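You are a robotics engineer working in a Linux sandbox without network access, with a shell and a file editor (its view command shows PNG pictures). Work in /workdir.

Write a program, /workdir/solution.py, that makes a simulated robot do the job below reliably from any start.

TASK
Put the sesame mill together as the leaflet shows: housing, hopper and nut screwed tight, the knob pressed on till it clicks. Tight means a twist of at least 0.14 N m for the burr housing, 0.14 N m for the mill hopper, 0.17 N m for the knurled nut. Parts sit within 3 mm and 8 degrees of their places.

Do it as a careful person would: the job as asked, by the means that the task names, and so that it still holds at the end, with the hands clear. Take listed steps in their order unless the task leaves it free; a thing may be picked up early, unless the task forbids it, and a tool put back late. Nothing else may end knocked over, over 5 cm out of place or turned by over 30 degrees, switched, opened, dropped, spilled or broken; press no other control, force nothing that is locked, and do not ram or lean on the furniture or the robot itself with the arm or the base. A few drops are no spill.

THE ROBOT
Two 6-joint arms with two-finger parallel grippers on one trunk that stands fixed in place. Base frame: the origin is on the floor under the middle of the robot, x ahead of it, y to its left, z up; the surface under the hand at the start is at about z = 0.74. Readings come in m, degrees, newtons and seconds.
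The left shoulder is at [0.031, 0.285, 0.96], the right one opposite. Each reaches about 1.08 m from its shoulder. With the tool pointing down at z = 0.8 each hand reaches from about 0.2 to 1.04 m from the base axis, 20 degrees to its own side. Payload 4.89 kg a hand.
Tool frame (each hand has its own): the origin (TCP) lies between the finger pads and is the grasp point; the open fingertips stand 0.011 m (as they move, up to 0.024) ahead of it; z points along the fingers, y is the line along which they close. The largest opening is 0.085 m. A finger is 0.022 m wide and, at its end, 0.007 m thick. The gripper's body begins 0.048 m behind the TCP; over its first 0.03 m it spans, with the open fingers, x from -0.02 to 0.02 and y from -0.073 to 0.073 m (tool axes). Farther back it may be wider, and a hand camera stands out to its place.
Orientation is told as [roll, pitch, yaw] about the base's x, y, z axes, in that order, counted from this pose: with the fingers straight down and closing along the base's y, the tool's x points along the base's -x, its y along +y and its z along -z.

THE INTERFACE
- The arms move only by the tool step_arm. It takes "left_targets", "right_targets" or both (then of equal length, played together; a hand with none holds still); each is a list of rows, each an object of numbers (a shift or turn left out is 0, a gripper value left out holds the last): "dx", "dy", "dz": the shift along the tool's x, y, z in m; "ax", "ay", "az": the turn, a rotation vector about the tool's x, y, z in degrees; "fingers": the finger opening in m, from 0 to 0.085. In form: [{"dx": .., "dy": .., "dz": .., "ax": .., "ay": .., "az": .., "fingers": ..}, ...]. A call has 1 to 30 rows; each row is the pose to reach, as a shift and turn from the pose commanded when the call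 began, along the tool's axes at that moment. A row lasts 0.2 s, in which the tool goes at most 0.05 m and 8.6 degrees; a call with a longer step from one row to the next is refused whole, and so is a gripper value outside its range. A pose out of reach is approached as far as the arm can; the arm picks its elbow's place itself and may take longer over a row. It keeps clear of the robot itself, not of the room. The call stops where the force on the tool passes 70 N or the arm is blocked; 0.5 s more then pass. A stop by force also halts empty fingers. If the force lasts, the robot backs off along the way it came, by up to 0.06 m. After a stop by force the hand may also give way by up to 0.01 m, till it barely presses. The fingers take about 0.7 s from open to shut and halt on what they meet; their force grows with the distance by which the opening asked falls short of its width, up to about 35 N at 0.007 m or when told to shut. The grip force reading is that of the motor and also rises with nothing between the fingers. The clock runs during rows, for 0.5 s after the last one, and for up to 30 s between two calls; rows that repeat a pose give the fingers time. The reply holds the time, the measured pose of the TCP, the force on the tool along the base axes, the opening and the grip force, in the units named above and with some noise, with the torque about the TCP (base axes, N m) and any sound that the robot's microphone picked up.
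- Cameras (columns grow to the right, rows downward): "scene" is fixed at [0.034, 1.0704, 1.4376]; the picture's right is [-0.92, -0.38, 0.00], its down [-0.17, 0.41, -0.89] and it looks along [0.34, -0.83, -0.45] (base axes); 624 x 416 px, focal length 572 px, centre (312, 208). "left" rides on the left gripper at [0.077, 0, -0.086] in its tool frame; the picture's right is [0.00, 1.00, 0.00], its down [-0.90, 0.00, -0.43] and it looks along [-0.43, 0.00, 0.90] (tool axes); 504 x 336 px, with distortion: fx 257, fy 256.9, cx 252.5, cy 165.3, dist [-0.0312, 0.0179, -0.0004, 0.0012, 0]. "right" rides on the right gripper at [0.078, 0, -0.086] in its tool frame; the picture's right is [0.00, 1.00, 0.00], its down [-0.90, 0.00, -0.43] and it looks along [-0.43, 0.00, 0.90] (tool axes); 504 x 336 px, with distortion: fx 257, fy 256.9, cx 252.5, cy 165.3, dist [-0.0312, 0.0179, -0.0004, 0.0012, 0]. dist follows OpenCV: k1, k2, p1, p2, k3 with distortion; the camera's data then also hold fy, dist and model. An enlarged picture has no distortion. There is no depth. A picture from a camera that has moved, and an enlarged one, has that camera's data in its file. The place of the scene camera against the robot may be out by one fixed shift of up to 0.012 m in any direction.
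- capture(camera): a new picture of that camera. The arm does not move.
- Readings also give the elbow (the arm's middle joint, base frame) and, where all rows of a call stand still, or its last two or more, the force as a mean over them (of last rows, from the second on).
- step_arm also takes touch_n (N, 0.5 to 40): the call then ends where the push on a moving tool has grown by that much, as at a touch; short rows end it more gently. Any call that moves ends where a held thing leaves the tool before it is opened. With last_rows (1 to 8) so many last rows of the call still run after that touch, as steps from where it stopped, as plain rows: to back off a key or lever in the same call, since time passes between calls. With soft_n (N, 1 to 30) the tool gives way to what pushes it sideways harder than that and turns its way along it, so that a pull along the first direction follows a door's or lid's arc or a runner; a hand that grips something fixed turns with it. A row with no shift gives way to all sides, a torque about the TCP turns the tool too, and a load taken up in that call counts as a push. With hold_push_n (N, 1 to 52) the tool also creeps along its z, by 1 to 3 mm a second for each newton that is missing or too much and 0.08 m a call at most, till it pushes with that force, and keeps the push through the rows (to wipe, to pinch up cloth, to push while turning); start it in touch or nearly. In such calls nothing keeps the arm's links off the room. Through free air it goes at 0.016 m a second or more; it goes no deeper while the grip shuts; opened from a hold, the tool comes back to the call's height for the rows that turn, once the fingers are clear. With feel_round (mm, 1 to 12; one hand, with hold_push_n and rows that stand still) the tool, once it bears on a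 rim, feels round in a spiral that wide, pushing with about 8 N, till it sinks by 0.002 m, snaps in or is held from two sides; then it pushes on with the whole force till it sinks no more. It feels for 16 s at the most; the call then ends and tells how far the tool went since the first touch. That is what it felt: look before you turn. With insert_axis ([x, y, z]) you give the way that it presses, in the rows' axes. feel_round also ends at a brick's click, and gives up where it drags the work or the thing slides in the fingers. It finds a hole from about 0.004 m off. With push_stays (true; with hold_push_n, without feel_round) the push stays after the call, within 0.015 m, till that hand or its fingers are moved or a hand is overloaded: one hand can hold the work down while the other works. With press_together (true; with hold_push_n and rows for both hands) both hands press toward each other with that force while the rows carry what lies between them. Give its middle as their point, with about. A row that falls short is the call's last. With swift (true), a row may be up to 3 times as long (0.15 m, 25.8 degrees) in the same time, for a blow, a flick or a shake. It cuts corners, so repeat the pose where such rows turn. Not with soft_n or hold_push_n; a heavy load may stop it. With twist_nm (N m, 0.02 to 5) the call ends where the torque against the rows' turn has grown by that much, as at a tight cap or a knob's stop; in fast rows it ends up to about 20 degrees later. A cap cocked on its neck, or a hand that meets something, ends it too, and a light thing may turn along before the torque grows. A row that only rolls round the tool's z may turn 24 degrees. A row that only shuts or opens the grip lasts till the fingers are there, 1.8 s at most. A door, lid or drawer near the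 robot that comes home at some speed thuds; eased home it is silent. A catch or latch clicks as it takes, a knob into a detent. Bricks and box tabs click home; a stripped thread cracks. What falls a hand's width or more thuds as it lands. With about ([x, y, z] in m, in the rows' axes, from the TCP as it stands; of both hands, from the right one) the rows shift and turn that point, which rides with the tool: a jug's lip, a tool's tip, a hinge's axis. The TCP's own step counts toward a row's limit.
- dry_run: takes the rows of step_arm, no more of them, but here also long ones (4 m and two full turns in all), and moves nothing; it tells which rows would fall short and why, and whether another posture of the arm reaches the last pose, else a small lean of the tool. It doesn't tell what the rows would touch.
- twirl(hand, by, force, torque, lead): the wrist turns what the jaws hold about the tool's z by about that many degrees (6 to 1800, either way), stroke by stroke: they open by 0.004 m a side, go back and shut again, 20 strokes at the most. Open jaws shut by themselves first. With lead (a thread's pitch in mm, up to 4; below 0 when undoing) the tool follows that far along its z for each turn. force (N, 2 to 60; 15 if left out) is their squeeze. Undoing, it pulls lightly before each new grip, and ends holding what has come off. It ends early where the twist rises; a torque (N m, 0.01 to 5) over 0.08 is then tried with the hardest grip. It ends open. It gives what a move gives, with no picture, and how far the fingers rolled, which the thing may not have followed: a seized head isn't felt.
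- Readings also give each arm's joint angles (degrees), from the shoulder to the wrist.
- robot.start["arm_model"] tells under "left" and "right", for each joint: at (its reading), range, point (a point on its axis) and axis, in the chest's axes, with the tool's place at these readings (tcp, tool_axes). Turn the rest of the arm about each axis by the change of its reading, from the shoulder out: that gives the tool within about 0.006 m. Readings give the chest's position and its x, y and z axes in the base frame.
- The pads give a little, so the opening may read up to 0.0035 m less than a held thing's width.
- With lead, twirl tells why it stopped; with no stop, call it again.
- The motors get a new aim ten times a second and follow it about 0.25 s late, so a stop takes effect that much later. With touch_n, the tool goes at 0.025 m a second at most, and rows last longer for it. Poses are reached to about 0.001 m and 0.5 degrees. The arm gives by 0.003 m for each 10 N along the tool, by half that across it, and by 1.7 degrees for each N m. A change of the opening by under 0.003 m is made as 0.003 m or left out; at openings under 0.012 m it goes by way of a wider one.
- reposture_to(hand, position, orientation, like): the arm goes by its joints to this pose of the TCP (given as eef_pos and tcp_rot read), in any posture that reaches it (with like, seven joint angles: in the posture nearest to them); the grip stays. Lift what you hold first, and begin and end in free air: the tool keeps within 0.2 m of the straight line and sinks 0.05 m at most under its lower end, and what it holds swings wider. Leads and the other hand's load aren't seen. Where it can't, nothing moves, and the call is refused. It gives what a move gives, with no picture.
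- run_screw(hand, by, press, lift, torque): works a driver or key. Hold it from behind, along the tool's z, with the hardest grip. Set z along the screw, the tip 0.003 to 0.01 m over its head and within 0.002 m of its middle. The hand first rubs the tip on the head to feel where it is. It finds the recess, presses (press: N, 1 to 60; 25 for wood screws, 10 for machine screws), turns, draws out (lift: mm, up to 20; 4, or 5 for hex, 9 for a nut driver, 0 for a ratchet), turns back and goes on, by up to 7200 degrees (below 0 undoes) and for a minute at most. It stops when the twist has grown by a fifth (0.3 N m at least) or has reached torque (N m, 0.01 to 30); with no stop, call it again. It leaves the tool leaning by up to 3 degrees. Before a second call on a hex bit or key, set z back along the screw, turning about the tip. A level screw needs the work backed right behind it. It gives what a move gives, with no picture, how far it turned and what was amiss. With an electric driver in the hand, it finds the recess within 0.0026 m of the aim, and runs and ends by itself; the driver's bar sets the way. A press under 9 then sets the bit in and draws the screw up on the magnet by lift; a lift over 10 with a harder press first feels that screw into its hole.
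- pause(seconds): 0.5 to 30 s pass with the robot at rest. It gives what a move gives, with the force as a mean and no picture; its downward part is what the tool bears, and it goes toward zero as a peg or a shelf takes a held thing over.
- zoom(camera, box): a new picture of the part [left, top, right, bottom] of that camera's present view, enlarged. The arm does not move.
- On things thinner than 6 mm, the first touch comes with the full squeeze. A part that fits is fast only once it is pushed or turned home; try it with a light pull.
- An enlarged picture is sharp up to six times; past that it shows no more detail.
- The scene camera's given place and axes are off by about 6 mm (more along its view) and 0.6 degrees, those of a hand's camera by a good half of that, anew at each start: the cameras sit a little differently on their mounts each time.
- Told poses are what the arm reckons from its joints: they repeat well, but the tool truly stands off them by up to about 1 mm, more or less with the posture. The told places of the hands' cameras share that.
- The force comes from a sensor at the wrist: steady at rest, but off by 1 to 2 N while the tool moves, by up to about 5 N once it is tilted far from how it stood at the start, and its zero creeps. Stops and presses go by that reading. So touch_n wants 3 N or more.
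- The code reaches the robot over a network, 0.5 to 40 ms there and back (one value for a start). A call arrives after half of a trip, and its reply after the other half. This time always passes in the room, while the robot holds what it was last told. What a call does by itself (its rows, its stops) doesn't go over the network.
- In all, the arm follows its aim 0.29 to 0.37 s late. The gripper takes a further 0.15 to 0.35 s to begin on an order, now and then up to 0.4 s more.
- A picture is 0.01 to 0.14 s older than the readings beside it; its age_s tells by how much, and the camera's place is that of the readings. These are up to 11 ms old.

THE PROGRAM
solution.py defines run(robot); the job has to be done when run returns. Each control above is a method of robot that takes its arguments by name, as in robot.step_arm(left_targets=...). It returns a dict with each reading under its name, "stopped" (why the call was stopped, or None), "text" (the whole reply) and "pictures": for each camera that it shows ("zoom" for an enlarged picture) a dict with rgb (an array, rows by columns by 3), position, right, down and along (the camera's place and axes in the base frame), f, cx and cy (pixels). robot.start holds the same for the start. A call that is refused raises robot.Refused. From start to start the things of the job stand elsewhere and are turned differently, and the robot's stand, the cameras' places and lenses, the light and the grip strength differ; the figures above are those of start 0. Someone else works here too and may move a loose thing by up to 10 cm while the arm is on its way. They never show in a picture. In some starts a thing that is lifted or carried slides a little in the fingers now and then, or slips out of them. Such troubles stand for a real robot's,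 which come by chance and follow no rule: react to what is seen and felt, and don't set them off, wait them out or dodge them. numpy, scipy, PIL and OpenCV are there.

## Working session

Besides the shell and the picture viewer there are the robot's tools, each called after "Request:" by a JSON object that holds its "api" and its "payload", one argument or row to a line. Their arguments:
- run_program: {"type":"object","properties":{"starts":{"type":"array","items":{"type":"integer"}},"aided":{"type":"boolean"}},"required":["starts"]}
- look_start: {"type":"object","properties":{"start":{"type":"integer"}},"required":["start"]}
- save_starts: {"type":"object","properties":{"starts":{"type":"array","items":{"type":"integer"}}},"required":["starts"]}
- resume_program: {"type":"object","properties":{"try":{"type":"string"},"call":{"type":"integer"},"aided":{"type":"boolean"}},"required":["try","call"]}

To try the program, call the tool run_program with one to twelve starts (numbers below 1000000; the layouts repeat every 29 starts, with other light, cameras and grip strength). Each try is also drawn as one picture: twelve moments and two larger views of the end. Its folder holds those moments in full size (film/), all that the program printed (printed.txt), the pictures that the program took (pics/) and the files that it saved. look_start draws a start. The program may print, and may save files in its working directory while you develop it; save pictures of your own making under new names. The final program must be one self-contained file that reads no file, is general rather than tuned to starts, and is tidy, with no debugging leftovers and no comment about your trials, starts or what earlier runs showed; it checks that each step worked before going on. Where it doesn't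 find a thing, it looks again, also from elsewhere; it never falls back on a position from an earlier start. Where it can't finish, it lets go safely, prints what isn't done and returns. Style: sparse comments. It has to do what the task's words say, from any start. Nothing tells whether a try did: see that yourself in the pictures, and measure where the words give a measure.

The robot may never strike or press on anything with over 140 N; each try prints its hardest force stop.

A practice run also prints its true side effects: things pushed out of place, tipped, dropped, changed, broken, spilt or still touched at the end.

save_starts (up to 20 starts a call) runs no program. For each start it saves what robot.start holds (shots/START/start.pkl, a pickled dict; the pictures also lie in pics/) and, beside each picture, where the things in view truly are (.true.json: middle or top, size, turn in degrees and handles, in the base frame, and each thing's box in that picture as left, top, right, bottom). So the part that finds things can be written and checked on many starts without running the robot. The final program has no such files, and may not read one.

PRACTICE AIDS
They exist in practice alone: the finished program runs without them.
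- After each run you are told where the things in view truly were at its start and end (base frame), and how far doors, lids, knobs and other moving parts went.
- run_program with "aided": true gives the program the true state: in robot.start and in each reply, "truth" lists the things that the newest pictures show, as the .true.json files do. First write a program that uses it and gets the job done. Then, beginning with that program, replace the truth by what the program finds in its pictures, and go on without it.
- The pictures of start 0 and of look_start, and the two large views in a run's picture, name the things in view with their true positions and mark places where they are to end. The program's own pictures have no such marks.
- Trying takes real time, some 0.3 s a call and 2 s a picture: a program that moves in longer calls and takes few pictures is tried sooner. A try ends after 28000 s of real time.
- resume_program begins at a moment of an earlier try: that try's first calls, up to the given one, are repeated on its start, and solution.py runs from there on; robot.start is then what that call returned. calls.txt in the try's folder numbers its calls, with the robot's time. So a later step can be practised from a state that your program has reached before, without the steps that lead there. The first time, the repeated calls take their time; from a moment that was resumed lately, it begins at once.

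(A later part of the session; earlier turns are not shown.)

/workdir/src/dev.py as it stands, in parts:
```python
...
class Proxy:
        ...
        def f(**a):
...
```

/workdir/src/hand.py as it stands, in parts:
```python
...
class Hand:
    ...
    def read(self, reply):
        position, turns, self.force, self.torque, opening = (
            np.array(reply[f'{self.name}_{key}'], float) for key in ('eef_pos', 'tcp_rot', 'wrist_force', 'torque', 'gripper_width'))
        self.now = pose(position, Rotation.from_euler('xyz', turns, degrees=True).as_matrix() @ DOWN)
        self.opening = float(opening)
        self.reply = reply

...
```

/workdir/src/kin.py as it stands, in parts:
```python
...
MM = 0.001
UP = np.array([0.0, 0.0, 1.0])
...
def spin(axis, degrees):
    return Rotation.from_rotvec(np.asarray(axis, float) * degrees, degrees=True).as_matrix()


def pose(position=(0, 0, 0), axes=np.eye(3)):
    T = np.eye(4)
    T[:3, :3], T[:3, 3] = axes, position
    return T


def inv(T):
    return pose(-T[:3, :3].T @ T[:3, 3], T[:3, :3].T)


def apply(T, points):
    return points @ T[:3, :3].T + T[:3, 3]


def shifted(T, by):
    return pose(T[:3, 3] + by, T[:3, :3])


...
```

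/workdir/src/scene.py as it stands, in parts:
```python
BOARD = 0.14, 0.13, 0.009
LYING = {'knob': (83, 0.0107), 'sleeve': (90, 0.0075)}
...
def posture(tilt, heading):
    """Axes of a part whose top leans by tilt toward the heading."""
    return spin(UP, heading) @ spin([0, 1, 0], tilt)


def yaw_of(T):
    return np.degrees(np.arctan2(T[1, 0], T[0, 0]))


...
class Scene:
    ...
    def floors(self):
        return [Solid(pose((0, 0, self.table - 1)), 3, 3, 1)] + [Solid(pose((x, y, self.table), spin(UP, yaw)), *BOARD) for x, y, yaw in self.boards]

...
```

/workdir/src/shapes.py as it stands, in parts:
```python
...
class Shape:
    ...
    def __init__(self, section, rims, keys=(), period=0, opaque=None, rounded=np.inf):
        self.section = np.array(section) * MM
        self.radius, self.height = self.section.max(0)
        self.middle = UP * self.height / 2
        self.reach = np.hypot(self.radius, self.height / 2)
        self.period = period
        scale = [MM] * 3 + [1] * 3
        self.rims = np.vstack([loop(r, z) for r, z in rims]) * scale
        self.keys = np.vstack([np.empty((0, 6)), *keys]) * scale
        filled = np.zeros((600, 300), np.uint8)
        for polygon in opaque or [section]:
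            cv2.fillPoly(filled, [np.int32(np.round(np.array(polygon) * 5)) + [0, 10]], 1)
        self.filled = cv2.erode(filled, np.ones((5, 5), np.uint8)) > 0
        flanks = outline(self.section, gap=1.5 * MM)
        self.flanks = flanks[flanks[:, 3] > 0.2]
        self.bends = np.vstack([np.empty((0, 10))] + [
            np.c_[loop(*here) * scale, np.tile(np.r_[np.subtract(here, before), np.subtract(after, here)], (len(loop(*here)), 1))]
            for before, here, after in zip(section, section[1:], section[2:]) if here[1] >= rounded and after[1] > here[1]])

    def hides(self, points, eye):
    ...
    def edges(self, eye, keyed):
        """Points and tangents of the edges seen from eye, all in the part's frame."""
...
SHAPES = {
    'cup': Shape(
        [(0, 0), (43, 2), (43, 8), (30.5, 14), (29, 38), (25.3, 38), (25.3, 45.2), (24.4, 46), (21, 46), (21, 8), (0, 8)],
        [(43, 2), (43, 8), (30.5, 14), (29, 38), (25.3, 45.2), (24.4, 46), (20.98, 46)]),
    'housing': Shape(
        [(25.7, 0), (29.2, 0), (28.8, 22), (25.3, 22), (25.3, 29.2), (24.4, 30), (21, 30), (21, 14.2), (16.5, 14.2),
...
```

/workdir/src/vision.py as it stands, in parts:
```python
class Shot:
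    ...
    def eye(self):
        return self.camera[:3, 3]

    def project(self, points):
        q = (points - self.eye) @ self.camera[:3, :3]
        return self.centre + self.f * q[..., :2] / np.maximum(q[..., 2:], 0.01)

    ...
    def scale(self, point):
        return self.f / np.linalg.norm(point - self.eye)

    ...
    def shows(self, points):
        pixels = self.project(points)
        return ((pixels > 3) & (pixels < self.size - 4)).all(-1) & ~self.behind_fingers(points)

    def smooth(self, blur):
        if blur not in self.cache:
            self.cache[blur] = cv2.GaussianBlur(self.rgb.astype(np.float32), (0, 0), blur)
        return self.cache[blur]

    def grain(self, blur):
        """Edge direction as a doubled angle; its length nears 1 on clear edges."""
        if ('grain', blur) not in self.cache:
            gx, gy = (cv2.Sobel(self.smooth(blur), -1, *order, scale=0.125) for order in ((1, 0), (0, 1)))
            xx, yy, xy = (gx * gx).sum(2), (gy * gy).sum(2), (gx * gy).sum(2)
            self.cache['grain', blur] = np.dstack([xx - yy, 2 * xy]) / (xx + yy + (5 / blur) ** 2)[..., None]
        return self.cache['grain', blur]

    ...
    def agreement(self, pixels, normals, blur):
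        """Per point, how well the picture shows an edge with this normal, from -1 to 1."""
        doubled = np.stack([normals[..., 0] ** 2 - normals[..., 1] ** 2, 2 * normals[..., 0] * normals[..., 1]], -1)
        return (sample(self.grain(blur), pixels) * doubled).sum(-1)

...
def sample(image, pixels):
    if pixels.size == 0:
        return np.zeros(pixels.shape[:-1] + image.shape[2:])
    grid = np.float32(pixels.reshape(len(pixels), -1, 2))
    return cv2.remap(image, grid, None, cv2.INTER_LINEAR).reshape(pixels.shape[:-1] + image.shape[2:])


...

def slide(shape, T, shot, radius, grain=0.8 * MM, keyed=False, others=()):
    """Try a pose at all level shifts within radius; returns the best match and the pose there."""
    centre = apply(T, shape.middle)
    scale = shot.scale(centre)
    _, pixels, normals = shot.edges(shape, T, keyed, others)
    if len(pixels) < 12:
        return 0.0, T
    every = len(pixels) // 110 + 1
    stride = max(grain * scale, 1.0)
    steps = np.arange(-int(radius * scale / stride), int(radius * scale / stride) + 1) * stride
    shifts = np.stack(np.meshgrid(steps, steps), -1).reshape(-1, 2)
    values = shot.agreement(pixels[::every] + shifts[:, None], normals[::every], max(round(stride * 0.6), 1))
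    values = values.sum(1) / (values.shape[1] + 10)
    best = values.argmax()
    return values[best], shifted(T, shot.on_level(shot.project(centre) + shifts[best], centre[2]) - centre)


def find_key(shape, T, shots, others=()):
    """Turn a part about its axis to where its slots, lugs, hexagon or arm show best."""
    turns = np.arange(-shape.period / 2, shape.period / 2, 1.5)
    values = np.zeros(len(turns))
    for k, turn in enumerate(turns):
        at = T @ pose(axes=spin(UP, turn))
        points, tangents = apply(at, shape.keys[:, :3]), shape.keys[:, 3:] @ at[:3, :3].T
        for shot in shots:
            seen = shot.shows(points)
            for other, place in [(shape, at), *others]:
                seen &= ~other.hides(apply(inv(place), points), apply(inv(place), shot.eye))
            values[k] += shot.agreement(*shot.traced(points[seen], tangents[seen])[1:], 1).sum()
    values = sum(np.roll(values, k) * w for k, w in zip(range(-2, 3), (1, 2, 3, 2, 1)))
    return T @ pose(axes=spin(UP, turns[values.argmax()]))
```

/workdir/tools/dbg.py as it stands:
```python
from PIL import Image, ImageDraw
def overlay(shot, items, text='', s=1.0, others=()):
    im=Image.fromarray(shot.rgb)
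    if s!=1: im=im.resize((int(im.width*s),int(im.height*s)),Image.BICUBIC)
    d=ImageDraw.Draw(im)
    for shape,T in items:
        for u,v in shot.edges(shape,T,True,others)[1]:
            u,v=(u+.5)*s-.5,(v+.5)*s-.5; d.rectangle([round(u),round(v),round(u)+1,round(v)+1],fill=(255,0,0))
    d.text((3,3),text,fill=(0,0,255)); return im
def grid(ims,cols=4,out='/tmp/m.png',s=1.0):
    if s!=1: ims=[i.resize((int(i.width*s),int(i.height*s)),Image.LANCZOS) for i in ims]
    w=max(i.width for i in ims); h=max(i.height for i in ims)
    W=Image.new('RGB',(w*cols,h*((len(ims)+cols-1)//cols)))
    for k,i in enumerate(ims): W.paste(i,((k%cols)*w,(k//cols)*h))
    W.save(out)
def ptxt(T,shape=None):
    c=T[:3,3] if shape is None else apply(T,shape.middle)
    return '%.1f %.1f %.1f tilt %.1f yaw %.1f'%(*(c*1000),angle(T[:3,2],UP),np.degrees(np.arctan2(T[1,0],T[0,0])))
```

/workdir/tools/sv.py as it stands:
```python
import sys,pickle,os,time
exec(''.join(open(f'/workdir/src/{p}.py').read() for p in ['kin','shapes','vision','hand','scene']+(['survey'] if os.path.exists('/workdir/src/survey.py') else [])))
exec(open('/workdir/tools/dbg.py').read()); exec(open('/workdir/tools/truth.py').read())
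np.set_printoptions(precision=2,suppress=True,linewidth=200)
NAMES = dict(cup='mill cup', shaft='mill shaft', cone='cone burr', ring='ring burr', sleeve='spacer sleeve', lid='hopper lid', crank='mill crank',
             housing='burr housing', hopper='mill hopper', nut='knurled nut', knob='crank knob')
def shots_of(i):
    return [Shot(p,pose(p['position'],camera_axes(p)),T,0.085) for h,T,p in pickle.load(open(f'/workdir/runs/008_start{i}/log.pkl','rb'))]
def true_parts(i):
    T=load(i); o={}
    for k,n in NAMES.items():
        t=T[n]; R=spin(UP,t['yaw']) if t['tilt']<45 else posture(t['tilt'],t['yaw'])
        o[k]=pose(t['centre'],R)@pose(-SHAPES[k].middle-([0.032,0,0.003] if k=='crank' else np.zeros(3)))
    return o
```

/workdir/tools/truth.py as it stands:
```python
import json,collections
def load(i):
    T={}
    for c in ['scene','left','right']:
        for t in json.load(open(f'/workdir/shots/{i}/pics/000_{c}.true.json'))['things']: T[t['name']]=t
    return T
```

View /tmp/m.png

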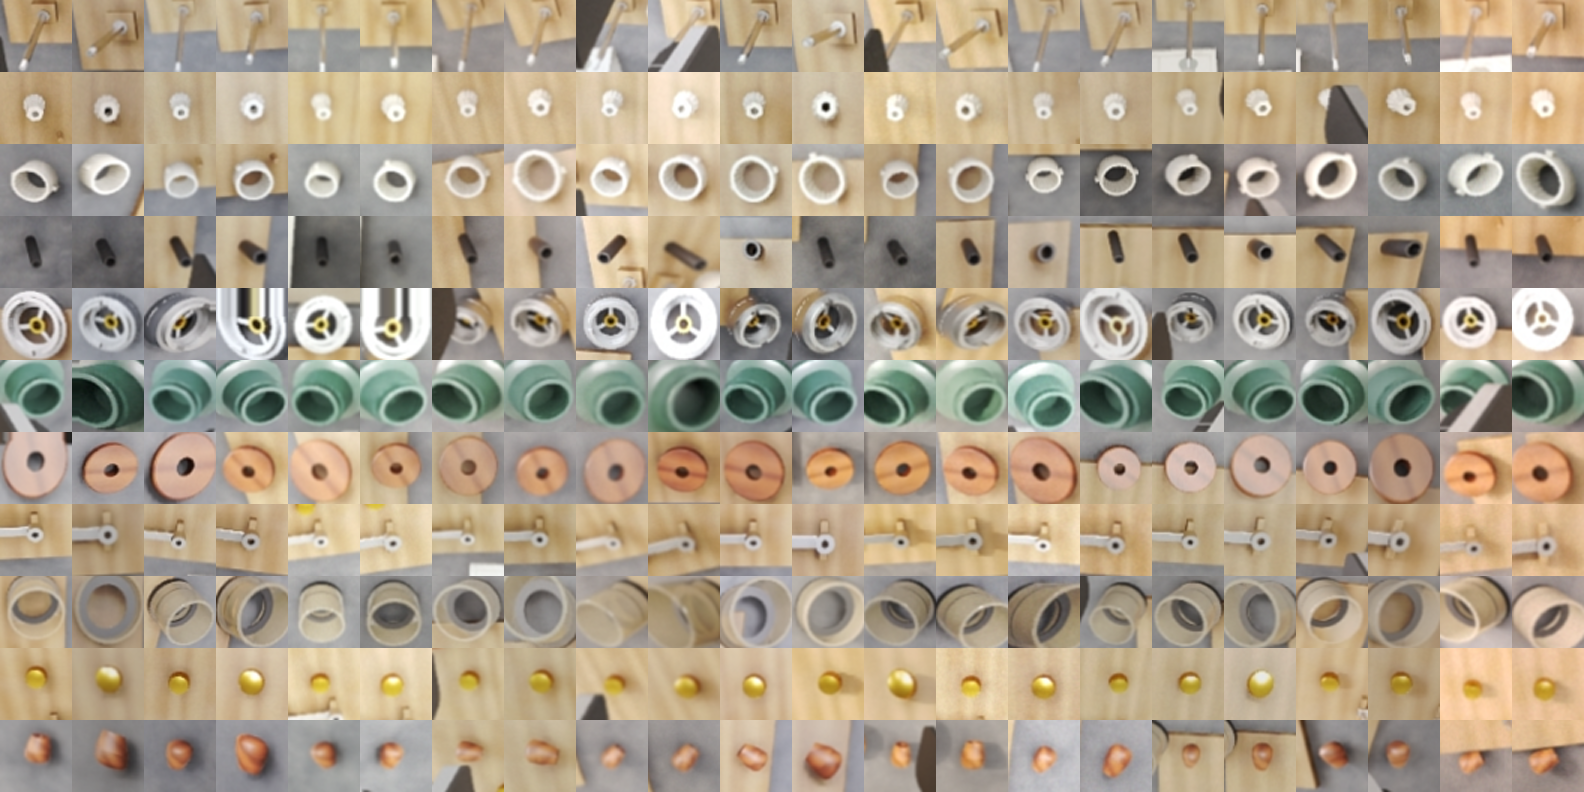

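```bash
cd /workdir; python - <<'E'
exec(open('/workdir/tools/sv.py').read())
out=[]
for i in (3,5,8):
    S=shots_of(i); P=true_parts(i)
    xs=np.arange(0.15,1.05,0.002); ys=np.arange(-0.7,0.7,0.002)
    G=np.stack(np.meshgrid(xs,ys,[0.752],indexing='ij'),-1)[:,:,0]
    t=time.time()
    A=[];W=[];C=[];R=[]
    for s in S:
        seen=s.shows(G.reshape(-1,3)).reshape(G.shape[:2]); px=s.project(G)
        d=np.linalg.norm(G-s.eye,axis=-1)
        seen=cv2.erode(np.uint8(seen&(d<0.66)),np.ones((7,7),np.uint8))>0
        rgb=sample(s.smooth(0.7),px)
        l=np.log(rgb+10); f=np.dstack([l[...,1]*0.5,(l[...,0]-l[...,1])*2,(l[...,2]-l[...,1])*1.5])
        bg=cv2.medianBlur(np.uint8(np.clip(sample(s.smooth(0.7),px),0,255)),55)
        l=np.log(bg+10.); g=np.dstack([l[...,1]*0.5,(l[...,0]-l[...,1])*2,(l[...,2]-l[...,1])*1.5])
        dev=np.minimum(np.linalg.norm(f-g,axis=2)/0.2,1)
        g=s.grain(1); k=lambda a:cv2.GaussianBlur(a,(0,0),6)
        corner=k(np.linalg.norm(g,axis=2))-np.linalg.norm(k(g),axis=2)
        A.append(dev);C.append(sample(corner,px));W.append(seen/d**4);R.append(rgb)
    W=np.array(W);w=W/(W.sum(0)+1e-9)
    print(time.time()-t)
    a=np.exp((np.log(np.array(A)+0.05)*w).sum(0))*(W.sum(0)>0); c=np.exp((np.log(np.array(C)+0.02)*w).sum(0))*(W.sum(0)>0); r=(np.array(R)*w[...,None]).sum(0)
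    ims=[np.uint8(r),np.uint8(np.dstack([np.clip(a*255,0,255)]*3)),np.uint8(np.dstack([np.clip(c*600,0,255)]*3))]
    ims=[np.ascontiguousarray(m) for m in ims]
    for n,T in P.items():
        m=apply(T,SHAPES[n].middle)
        for im in ims[1:]: cv2.circle(im,(int((m[1]+.7)/.002),int((m[0]-.15)/.002)),2,(255,0,0),-1)
    out.append(np.hstack(ims))
cv2.imwrite('/tmp/m.png',cv2.resize(np.vstack(out)[...,::-1],None,fx=.8,fy=.8,interpolation=cv2.INTER_AREA))
E
```

```text
2.804650068283081
2.6951992511749268
2.630408525466919
```

View /tmp/m.png

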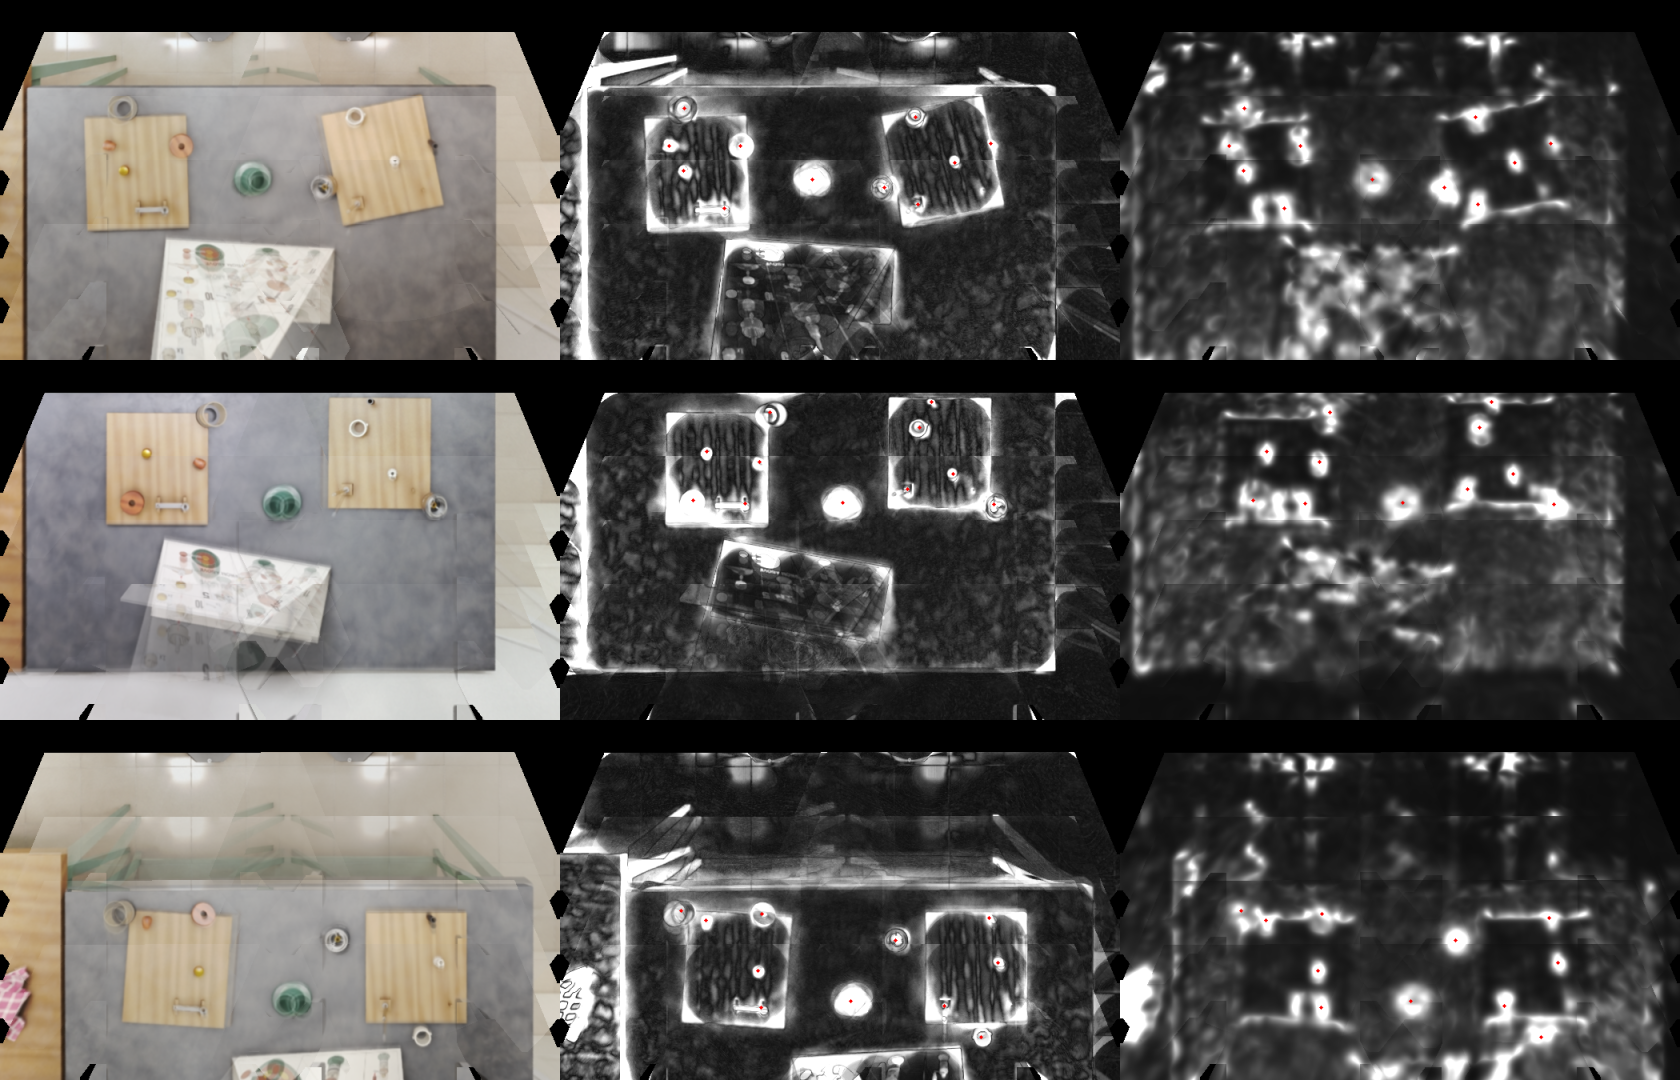

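```bash
cd /workdir; python - <<'E'
import re
p='src/vision.py'; s=open(p).read()
old=s[s.index('def slide('):s.index('def find_key(')]
new='''def slide(shape, T, shots, radius, step=0.8 * MM, keyed=False, others=()):
    """Try a pose at all level shifts within radius; returns the best match and the pose there."""
    ticks = np.arange(-int(radius / step), int(radius / step) + 1) * step
    shifts = np.stack(np.meshgrid(ticks, ticks, [0]), -1).reshape(-1, 1, 3)
    values, count = np.zeros(len(shifts)), 10
    for shot in shots:
        points, _, normals = shot.edges(shape, T, keyed, others)
        every = len(points) // 100 + 1
        blur = max(round(0.6 * step * shot.scale(T[:3, 3])), 1)
        values += shot.agreement(shot.project(points[::every] + shifts), normals[::every], blur).sum(1)
        count += len(points[::every])
    return values.max() / count, shifted(T, shifts[values.argmax(), 0])


'''
s=s.replace(old,new); open(p,'w').write(s)
E
cat > src/survey.py <<'E'


CELL = 0.0025
CELLS = np.stack(np.meshgrid(np.arange(0.12, 1.12, CELL), np.arange(-0.72, 0.72, CELL), [0], indexing='ij'), -1)[:, :, 0]
# log lightness, red and blue of each part against the table's grey
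TONES = {
    'cup': (-0.2, -0.18, -0.06), 'housing': (0, 0.02, -0.04), 'shaft': (0, 0.08, -0.15), 'cone': (0.27, 0.02, -0.05),
    'ring': (0.25, 0.02, -0.05), 'sleeve': (-0.8, 0.09, -0.07), 'hopper': (0, 0.06, -0.13), 'lid': (0, 0.24, -0.26),
    'crank': (0.1, 0.05, -0.1), 'nut': (0, 0.15, -0.85), 'knob': (-0.1, 0.3, -0.33)}


def tone(rgb):
    logs = np.log(rgb + 5)
    return np.stack([logs[..., 1], logs[..., 0] - logs[..., 1], logs[..., 2] - logs[..., 1]], -1)


class Chart:
    """The table from above, pieced together from wide shots."""

    def __init__(self, shots, table):
        self.shots, self.cells = shots, CELLS + UP * (table + 0.008)
        weights, tones, corners = [], [], []
        for shot in shots:
            seen = np.uint8(shot.shows(self.cells[::4, ::4].reshape(-1, 3))).reshape(self.cells[::4, ::4].shape[:2])
            seen = cv2.resize(cv2.erode(seen, np.ones((3, 3), np.uint8)), self.cells.shape[1::-1]) > 0
            distance = np.linalg.norm(self.cells - shot.eye, axis=-1)
            seen &= distance < 0.68
            pixels = shot.project(self.cells)
            seen_tones = tone(sample(shot.smooth(1), pixels))
            plain = seen_tones[seen]
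            greyness = plain @ [-0.5, -2, 2]
            shot.grey = np.median(plain[greyness >= np.percentile(greyness, 70)], 0)
            grain, spread = shot.grain(1), 0.009 * shot.f / (shot.eye[2] - table)
            corner = cv2.GaussianBlur(np.linalg.norm(grain, axis=2), (0, 0), spread)
            corner -= np.linalg.norm(cv2.GaussianBlur(grain, (0, 0), spread), axis=2)
            weights.append(seen / distance ** 4)
            tones.append(seen_tones - shot.grey)
            corners.append(np.log(sample(corner, pixels) + 0.02))
        weights = np.array(weights) / (np.sum(weights, 0) + 1e-9)
        self.tones = np.float32((np.array(tones) * weights[..., None]).sum(0))
        self.corners = np.float32(np.exp((np.array(corners) * weights).sum(0)) * (weights.sum(0) > 0.5))

    def stamp(self, image, patches, yaws, allowed):
        """The level pose at which patches (x, y, half sizes, weight) sum up most of the image."""
        ticks = np.arange(-0.27, 0.271, CELL)
        around = np.stack(np.meshgrid(ticks, ticks, [0], indexing='ij'), -1)[:, :, 0]
        found = []
        for yaw in yaws:
            local = (around @ spin(UP, yaw))[..., :2]
            kernel = sum(weight * np.clip((half - abs(local - at)) / CELL + 0.5, 0, 1).prod(-1) for at, half, weight in patches)
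            response = np.where(allowed, cv2.filter2D(image, -1, np.float32(kernel), borderType=cv2.BORDER_CONSTANT), -np.inf)
            found.append((response.max(), pose(CELLS.reshape(-1, 3)[response.argmax()], spin(UP, yaw))))
        return max(found, key=lambda f: f[0])[1]

    def board(self, side):
        wood = np.clip(self.tones[..., 1] - self.tones[..., 2], 0.05, 0.25)
        inner, edge, outer = (np.array(BOARD[:2]) + by for by in (-0.02, 0, 0.018))
        patches = [((0, 0), inner, -1), ((0, 0), edge, 2), ((0, 0), outer, -1)]
        return self.stamp(wood, patches, np.arange(-45, 45, 1.5), side * CELLS[..., 1] > 0.1)

    def leaflet(self, cup):
        """The middle of the leaflet's lower edge."""
        paper = np.clip(self.tones[..., 0] + self.tones[..., 2], 0.1, 0.35)
        patches = [((0.012, 0), (0.012, 0.21), 2), ((-0.012, 0), (0.012, 0.21), -1), ((0.012, 0), (0.012, 0.26), -0.8)]
        ahead = CELLS - cup
        return self.stamp(paper, patches, np.arange(-24, 25, 1.5), (abs(ahead[..., 0] - 0.19) < 0.13) & (abs(ahead[..., 1]) < 0.25))

    def spots(self, allowed, most):
        """Places with edges in all directions, the clearest first."""
        smooth = cv2.GaussianBlur(self.corners, (0, 0), 0.005 / CELL)
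        peaks = (smooth >= cv2.dilate(smooth, np.ones((15, 15), np.uint8))) & (smooth > 0.12) & allowed
        return self.cells[peaks][np.argsort(-smooth[peaks])[:most]]

    def nearest(self, point, count=3):
        shots = [shot for shot in self.shots if shot.shows(point + np.array([[0, 0, 0], [0, 0, 0.03]])).all()]
        return sorted(shots, key=lambda shot: np.linalg.norm(shot.eye - point))[:count]


def likeness(name, T, shots):
    """How well the colour at that pose suits the part, up to 1."""
    shape, seen = SHAPES[name], [np.empty((0, 3))]
    for shot in shots:
        points = apply(T, shape.skin[~shape.hides(shape.skin, apply(inv(T), shot.eye))])
        seen.append(tone(sample(shot.smooth(1), shot.project(points[shot.shows(points)]))) - shot.grey)
    seen = np.vstack(seen)
    return np.exp(-(((np.median(seen, 0) - TONES[name]) / [1.0, 0.25, 0.5]) ** 2).sum()) if len(seen) else 0.0
E
python - <<'E'
p='/workdir/src/shapes.py'; s=open(p).read()
s=s.replace("""        self.flanks = flanks[flanks[:, 3] > 0.2]
""","""        self.flanks = flanks[flanks[:, 3] > 0.2]
        self.skin = np.array([spin(UP, 137.5 * k) @ [r, 0, z] for k, (r, z, _, _) in enumerate(flanks) if r > 0.25 * self.radius])
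""")
open(p,'w').write(s)
E
cat > /tmp/t1.py <<'E'
exec(open('/workdir/tools/sv.py').read())
out=[]
for i in range(12):
    S=shots_of(i); P=true_parts(i); T=load(i); t=time.time()
    C=Chart(S,0.74); t1=time.time()-t
    e=[]
    for n,side in(('burr board',1),('crank board',-1)):
        B=C.board(side); e.append(((B[:2,3]-T[n]['centre'][:2])*1000,round(yaw_of(B)-T[n]['yaw']-90,1)))
    Lf=C.leaflet(P['cup'][:3,3])
    if 'mill leaflet' in T:
        l=T['mill leaflet']; e.append(((apply(inv(Lf),np.array(l['centre']))[:2])*1000,round(yaw_of(Lf)-l['yaw']-90,1)))
    local=apply(inv(Lf),CELLS)
    sp=C.spots(~((local[...,0]>-0.01)&(abs(local[...,1])<0.22)),60)
    d={n:(int(np.linalg.norm(sp[:,:2]-apply(at,SHAPES[n].middle)[:2],axis=1).min()*1000),int(np.linalg.norm(sp[:,:2]-apply(at,SHAPES[n].middle)[:2],axis=1).argmin())) for n,at in P.items()}
    print(i,'%.1f %.1f'%(t1,time.time()-t),e,len(sp),d)
E
python /tmp/t1.py
```

```text
0 0.6 2.5 [(array([ 3.5, -0. ]), np.float64(0.0)), (array([-5., -0.]), np.float64(0.0)), (array([101.54,   3.48]), np.float64(-0.5))] 60 {'cup': (19, 11), 'shaft': (8, 2), 'cone': (7, 1), 'ring': (6, 6), 'sleeve': (10, 9), 'lid': (8, 14), 'crank': (6, 4), 'housing': (7, 0), 'hopper': (13, 20), 'nut': (4, 5), 'knob': (0, 3)}
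1 0.4 2.4 [(array([-0.5,  1. ]), np.float64(0.5)), (array([-1. , -0.5]), np.float64(0.5)), (array([99.78,  0.33]), np.float64(-0.5))] 60 {'cup': (22, 17), 'shaft': (4, 7), 'cone': (4, 6), 'ring': (13, 3), 'sleeve': (26, 10), 'lid': (4, 16), 'crank': (2, 1), 'housing': (12, 5), 'hopper': (19, 20), 'nut': (1, 4), 'knob': (4, 2)}
2 0.5 2.5 [(array([ 2.5, -0. ]), np.float64(-1.0)), (array([ 0.5, -4.5]), np.float64(0.5)), (array([96.67,  1.59]), np.float64(-0.5))] 60 {'cup': (23, 17), 'shaft': (4, 10), 'cone': (3, 9), 'ring': (4, 4), 'sleeve': (6, 13), 'lid': (25, 15), 'crank': (4, 6), 'housing': (3, 0), 'hopper': (14, 20), 'nut': (3, 5), 'knob': (4, 7)}
3 0.5 2.5 [(array([-3.5, -0. ]), np.float64(-0.5)), (array([-1.5,  1. ]), np.float64(-0.5)), (array([101.65,  -0.18]), np.float64(1.0))] 60 {'cup': (19, 18), 'shaft': (2, 2), 'cone': (3, 6), 'ring': (8, 5), 'sleeve': (9, 20), 'lid': (1, 13), 'crank': (3, 3), 'housing': (11, 0), 'hopper': (9, 16), 'nut': (6, 1), 'knob': (12, 11)}
4 0.5 2.4 [(array([-3., -0.]), np.float64(1.0)), (array([3., 5.]), np.float64(0.0))] 60 {'cup': (20, 16), 'shaft': (11, 5), 'cone': (6, 7), 'ring': (15, 1), 'sleeve': (7, 4), 'lid': (6, 9), 'crank': (17, 2), 'housing': (1, 0), 'hopper': (16, 30), 'nut': (5, 3), 'knob': (12, 11)}
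5 0.5 2.3 [(array([-1.5, -1.5]), np.float64(0.0)), (array([ 4.5, -1.5]), np.float64(0.0)), (array([97.44,  3.82]), np.float64(-0.5))] 60 {'cup': (24, 17), 'shaft': (7, 3), 'cone': (2, 1), 'ring': (5, 4), 'sleeve': (0, 6), 'lid': (20, 14), 'crank': (5, 2), 'housing': (9, 0), 'hopper': (10, 8), 'nut': (6, 5), 'knob': (11, 7)}
6 0.3 2.3 [(array([ 2.5, -3. ]), np.float64(0.5)), (array([0.5, 2. ]), np.float64(0.5)), (array([157.79, 311.01]), np.float64(-19.0))] 60 {'cup': (24, 20), 'shaft': (6, 6), 'cone': (5, 7), 'ring': (10, 1), 'sleeve': (0, 12), 'lid': (17, 14), 'crank': (8, 3), 'housing': (16, 0), 'hopper': (15, 13), 'nut': (5, 5), 'knob': (6, 8)}
7 0.5 2.5 [(array([-1.5, -1.5]), np.float64(0.0)), (array([2.5, 1. ]), np.float64(-0.5)), (array([94.42,  5.57]), np.float64(0.0))] 60 {'cup': (24, 15), 'shaft': (8, 5), 'cone': (5, 7), 'ring': (9, 4), 'sleeve': (3, 9), 'lid': (10, 12), 'crank': (6, 2), 'housing': (4, 0), 'hopper': (30, 13), 'nut': (5, 1), 'knob': (3, 3)}
8 0.5 2.5 [(array([-6.5, -0. ]), np.float64(0.0)), (array([-1.5,  1.5]), np.float64(-0.5))] 60 {'cup': (19, 22), 'shaft': (6, 14), 'cone': (2, 10), 'ring': (11, 9), 'sleeve': (5, 11), 'lid': (5, 20), 'crank': (3, 7), 'housing': (2, 1), 'hopper': (10, 27), 'nut': (1, 8), 'knob': (2, 12)}
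9 0.4 2.4 [(array([-4.5, -1.5]), np.float64(-0.5)), (array([-0.5, -2.5]), np.float64(0.0)), (array([ 146.16, -118.71]), np.float64(1.5))] 60 {'cup': (21, 28), 'shaft': (5, 11), 'cone': (4, 16), 'ring': (9, 9), 'sleeve': (8, 15), 'lid': (2, 19), 'crank': (7, 7), 'housing': (4, 5), 'hopper': (14, 33), 'nut': (5, 13), 'knob': (5, 10)}
10 0.4 2.4 [(array([-4.5, -4.5]), np.float64(0.5)), (array([ 5.5, -3.5]), np.float64(-1.0))] 60 {'cup': (24, 26), 'shaft': (4, 4), 'cone': (6, 5), 'ring': (11, 2), 'sleeve': (4, 8), 'lid': (14, 10), 'crank': (9, 3), 'housing': (8, 0), 'hopper': (23, 18), 'nut': (7, 6), 'knob': (14, 9)}
11 0.5 2.5 [(array([-3. , -2.5]), np.float64(0.0)), (array([-6.5, -0. ]), np.float64(0.0)), (array([104.04,   2.85]), np.float64(-0.5))] 60 {'cup': (18, 21), 'shaft': (2, 7), 'cone': (5, 9), 'ring': (8, 5), 'sleeve': (4, 4), 'lid': (7, 14), 'crank': (4, 3), 'housing': (15, 2), 'hopper': (13, 20), 'nut': (5, 6), 'knob': (12, 19)}
```

```bash
cd /workdir; cat > /tmp/t2.py <<'E'
exec(open('/workdir/tools/sv.py').read())
out=[]
for i in (6,9,4,10):
    S=shots_of(i); P=true_parts(i)
    C=Chart(S,0.74)
    a=np.clip((C.tones[...,0]+C.tones[...,2])*400+50,0,255); b=np.clip((C.tones[...,1]-C.tones[...,2])*600+50,0,255)
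    im=np.ascontiguousarray(np.uint8(np.dstack([np.hstack([a,b])]*3)))
    Lf=C.leaflet(P['cup'][:3,3]); q=apply(Lf,np.array([[0,-.21,0],[0,.21,0]])); q=np.int32((q[:,:2]-CELLS[0,0,:2])/CELL)[:,::-1]
    cv2.line(im,tuple(map(int,q[0])),tuple(map(int,q[1])),(0,0,255),1)
    out.append(im)
cv2.imwrite('/tmp/m.png',cv2.resize(np.vstack([np.hstack(out[:2]),np.hstack(out[2:])]),None,fx=.7,fy=.7,interpolation=cv2.INTER_AREA))
E
python /tmp/t2.py
```

```text
(no output)
```

View /tmp/m.png

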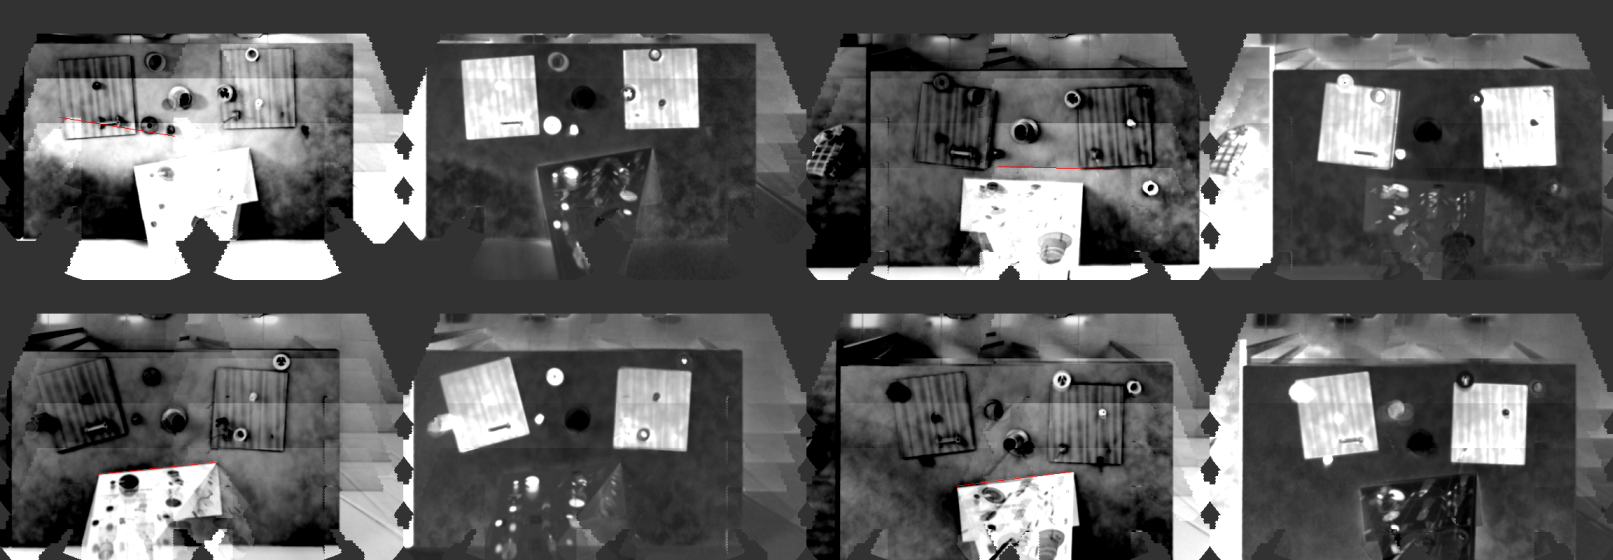

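```bash
cd /workdir; python - <<'E'
p='/workdir/src/survey.py'; s=open(p).read()
old=s[s.index("        paper = np.clip("):s.index("        ahead = CELLS - cup")]
new='''        blue = self.tones[..., 0] + self.tones[..., 2]
        step = np.clip(np.roll(blue, -3, 0) - np.roll(blue, 3, 0), 0.05, 0.3) - 0.05
        patches = [((0, 0), (0.005, 0.21), 2), ((0, 0), (0.005, 0.26), -1)]
'''
s=s.replace(old,new); open(p,'w').write(s)
E
cat > /tmp/t3.py <<'E'
exec(open('/workdir/tools/sv.py').read())
def rests(name,level):
    shape=SHAPES[name]
    r=[(0,0,level+shape.height/2)]
    if name in LYING:
        tilt,h=LYING[name]
        r=r*(name=='sleeve')+[(tilt,a,level+h) for a in range(0,180 if name=='sleeve' else 360,15 if name=='sleeve' else 30)]
    if name=='crank': r=[(0,a,0.019+shape.height/2) for a in range(0,360,10)]
    return r
def rank(name,C,sc,spots):
    shape=SHAPES[name]; found=[]
    for spot in spots:
        shots=C.nearest(spot)
        if not shots: continue
        level=sc.level(spot)-sc.table
        R=0.014+shape.radius*0.7
        if name in('crank','knob','sleeve'): R=0.02
        tried=[slide(shape,pose((*spot[:2],sc.table+h),posture(t,a))@pose(-shape.middle),shots,R,0.002,name=='crank') for t,a,h in rests(name,level)]
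        v,T=max(tried,key=lambda t:t[0])
        found.append((v*likeness(name,T,shots),v,T))
    return sorted(found,key=lambda f:-f[0])
class Sc(Scene):
    def level(self, point):
        on_board = any(board.distance(np.array([[*point[:2], self.table]]))[0] < 0 for board in self.floors()[1:])
        return self.table + on_board * BOARD[2]
for i in map(int,sys.argv[1:]):
    S=shots_of(i); P=true_parts(i); T=load(i); t=time.time()
    C=Chart(S,0.74); sc=Sc([])
    for side in(1,-1):
        B=C.board(side); sc.boards.append((*B[:2,3],yaw_of(B)))
    Lf=C.leaflet(P['cup'][:3,3])
    if 'mill leaflet' in T:
        l=T['mill leaflet']; print(i,(apply(inv(Lf),np.array(l['centre']))[:2])*1000,round(yaw_of(Lf)-l['yaw']-90,1))
    local=apply(inv(Lf),CELLS)
    sp=C.spots(~((local[...,0]>-0.01)&(abs(local[...,1])<0.22)),45)
    for n,at in P.items():
        t=time.time(); f=rank(n,C,sc,sp); m=apply(at,SHAPES[n].middle)
        d=[np.linalg.norm((apply(x[2],SHAPES[n].middle)-m)[:2]) for x in f]
        good=next((x for x,e in zip(f,d) if e<0.015),(0,0,at)); bad=next(x for x,e in zip(f,d) if e>0.03)
        who=min(P,key=lambda k:np.linalg.norm(P[k][:2,3]-bad[2][:2,3])); who=who if np.linalg.norm(P[who][:2,3]-bad[2][:2,3])<0.04 else '-'
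        print('  %-8s %.2f (%.2f) err %.0f tilt %.0f | %.2f (%.2f) %-8s %.1fs'%(n,good[0],good[1],np.linalg.norm((apply(good[2],SHAPES[n].middle)-m)[:2])*1000,T[NAMES[n]]['tilt'],bad[0],bad[1],who,time.time()-t),'<<<<' if good[0]<bad[0]*1.15 else '')
E
python /tmp/t3.py 0 6 9 > /tmp/a.txt & python /tmp/t3.py 3 8 10 > /tmp/b.txt; wait; cat /tmp/a.txt /tmp/b.txt
```

```text
Traceback (most recent call last):
  File "/tmp/t3.py", line 31, in <module>
    Lf=C.leaflet(P['cup'][:3,3])
  File "<string>", line 778, in leaflet
NameError: name 'paper' is not defined. Did you mean: 'super'?
Traceback (most recent call last):
  File "/tmp/t3.py", line 31, in <module>
    Lf=C.leaflet(P['cup'][:3,3])
  File "<string>", line 778, in leaflet
NameError: name 'paper' is not defined. Did you mean: 'super'?
```

```bash
cd /workdir; sed -i 's/return self.stamp(paper, patches/return self.stamp(step, patches/' src/survey.py; export OMP_NUM_THREADS=1 OPENBLAS_NUM_THREADS=1; python /tmp/t3.py 0 6 9 > /tmp/a.txt & python /tmp/t3.py 3 8 10 > /tmp/b.txt; wait; cat /tmp/a.txt /tmp/b.txt
```

```text
0 [99.24  0.79] -0.5
  cup      0.51 (0.58) err 6 tilt 0 | 0.21 (0.50) housing  1.2s 
  shaft    0.35 (0.40) err 1 tilt 0 | 0.35 (0.40) lid      0.3s <<<<
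  cone     0.74 (0.79) err 1 tilt 0 | 0.33 (0.39) lid      0.3s 
  ring     0.63 (0.65) err 3 tilt 0 | 0.48 (0.48) housing  0.5s 
  sleeve   0.56 (0.66) err 3 tilt 0 | 0.30 (0.50) lid      3.1s 
  lid      0.43 (0.62) err 5 tilt 0 | 0.38 (0.50) hopper   0.6s <<<<
  crank    0.44 (0.46) err 6 tilt 0 | 0.39 (0.45) lid      7.7s 
  housing  0.58 (0.67) err 2 tilt 0 | 0.48 (0.55) hopper   0.6s 
  hopper   0.60 (0.63) err 6 tilt 0 | 0.47 (0.60) housing  0.6s 
  nut      0.48 (0.50) err 7 tilt 0 | 0.08 (0.33) shaft    0.2s 
  knob     0.36 (0.46) err 6 tilt 83 | 0.36 (0.52) nut      2.0s <<<<
6 [98.93  4.58] -1.0
  cup      0.50 (0.57) err 2 tilt 0 | 0.27 (0.50) hopper   0.7s 
  shaft    0.36 (0.42) err 4 tilt 0 | 0.39 (0.49) -        0.2s <<<<
  cone     0.63 (0.71) err 5 tilt 0 | 0.36 (0.37) crank    0.2s 
  ring     0.72 (0.75) err 4 tilt 0 | 0.45 (0.52) hopper   0.3s 
  sleeve   0.60 (0.70) err 3 tilt 0 | 0.27 (0.50) -        1.9s 
  lid      0.71 (0.78) err 2 tilt 0 | 0.22 (0.37) housing  0.4s 
  crank    0.42 (0.48) err 1 tilt 0 | 0.31 (0.44) cone     6.2s 
  housing  0.41 (0.42) err 2 tilt 0 | 0.55 (0.55) hopper   0.5s <<<<
  hopper   0.65 (0.67) err 2 tilt 0 | 0.33 (0.38) ring     0.5s 
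  nut      0.59 (0.67) err 3 tilt 0 | 0.09 (0.28) -        0.3s 
  knob     0.52 (0.63) err 3 tilt 83 | 0.32 (0.53) lid      2.0s 
9 [100.49   2.76] 0.0
  cup      0.49 (0.53) err 1 tilt 0 | 0.24 (0.45) housing  0.9s 
  shaft    0.25 (0.26) err 7 tilt 0 | 0.31 (0.31) -        0.3s <<<<
  cone     0.66 (0.72) err 4 tilt 0 | 0.42 (0.42) ring     0.2s 
  ring     0.64 (0.71) err 4 tilt 0 | 0.38 (0.41) housing  0.4s 
  sleeve   0.59 (0.71) err 6 tilt 0 | 0.35 (0.37) -        2.9s 
  lid      0.64 (0.72) err 3 tilt 17 | 0.34 (0.47) hopper   0.7s 
  crank    0.41 (0.42) err 6 tilt 0 | 0.37 (0.45) cone     8.7s <<<<
  housing  0.59 (0.61) err 2 tilt 12 | 0.35 (0.38) hopper   0.8s 
  hopper   0.47 (0.48) err 4 tilt 0 | 0.45 (0.52) housing  0.7s <<<<
  nut      0.47 (0.55) err 4 tilt 0 | 0.09 (0.37) sleeve   0.3s 
  knob     0.43 (0.46) err 7 tilt 83 | 0.41 (0.47) -        2.6s <<<<
3 [101.65  -0.18] 1.0
  cup      0.59 (0.65) err 3 tilt 0 | 0.23 (0.50) hopper   1.1s 
  shaft    0.34 (0.35) err 5 tilt 0 | 0.33 (0.50) -        0.3s <<<<
  cone     0.73 (0.75) err 6 tilt 0 | 0.35 (0.40) ring     0.3s 
  ring     0.78 (0.78) err 5 tilt 0 | 0.47 (0.56) hopper   0.4s 
  sleeve   0.56 (0.65) err 3 tilt 0 | 0.38 (0.41) -        2.7s 
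  lid      0.58 (0.59) err 3 tilt 0 | 0.24 (0.33) -        0.6s 
  crank    0.46 (0.47) err 3 tilt 0 | 0.40 (0.46) cone     7.4s 
  housing  0.42 (0.43) err 2 tilt 11 | 0.47 (0.48) hopper   0.6s <<<<
  hopper   0.57 (0.57) err 2 tilt 11 | 0.37 (0.39) ring     0.6s 
  nut      0.61 (0.62) err 4 tilt 0 | 0.08 (0.19) -        0.2s 
  knob     0.37 (0.42) err 5 tilt 83 | 0.48 (0.54) lid      2.0s <<<<
  cup      0.52 (0.57) err 9 tilt 0 | 0.17 (0.31) housing  1.0s 
  shaft    0.29 (0.30) err 6 tilt 0 | 0.32 (0.39) -        0.2s <<<<
  cone     0.63 (0.64) err 4 tilt 0 | 0.37 (0.38) -        0.2s 
  ring     0.69 (0.69) err 7 tilt 0 | 0.36 (0.38) housing  0.4s 
  sleeve   0.42 (0.56) err 3 tilt 0 | 0.19 (0.31) hopper   2.3s 
  lid      0.44 (0.64) err 5 tilt 21 | 0.26 (0.29) knob     0.5s 
  crank    0.45 (0.46) err 3 tilt 0 | 0.37 (0.40) cone     7.9s 
  housing  0.47 (0.48) err 8 tilt 0 | 0.36 (0.37) ring     0.7s 
  hopper   0.45 (0.45) err 5 tilt 10 | 0.37 (0.41) ring     0.6s 
  nut      0.59 (0.66) err 3 tilt 0 | 0.15 (0.54) knob     0.3s 
  knob     0.66 (0.68) err 2 tilt 83 | 0.33 (0.58) nut      2.2s 
  cup      0.45 (0.48) err 8 tilt 0 | 0.23 (0.49) housing  1.1s 
  shaft    0.36 (0.39) err 6 tilt 0 | 0.29 (0.41) -        0.3s 
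  cone     0.70 (0.73) err 6 tilt 0 | 0.39 (0.41) ring     0.3s 
  ring     0.74 (0.74) err 5 tilt 0 | 0.40 (0.43) housing  0.5s 
  sleeve   0.53 (0.75) err 6 tilt 0 | 0.30 (0.52) -        2.7s 
  lid      0.69 (0.70) err 9 tilt 0 | 0.20 (0.45) hopper   0.4s 
  crank    0.35 (0.36) err 8 tilt 0 | 0.37 (0.41) -        8.3s <<<<
  housing  0.46 (0.57) err 9 tilt 12 | 0.46 (0.47) ring     0.7s <<<<
  hopper   0.40 (0.43) err 6 tilt 0 | 0.38 (0.55) housing  0.7s <<<<
  nut      0.47 (0.68) err 6 tilt 0 | 0.10 (0.37) lid      0.3s 
  knob     0.44 (0.46) err 8 tilt 83 | 0.46 (0.51) lid      2.5s <<<<
```

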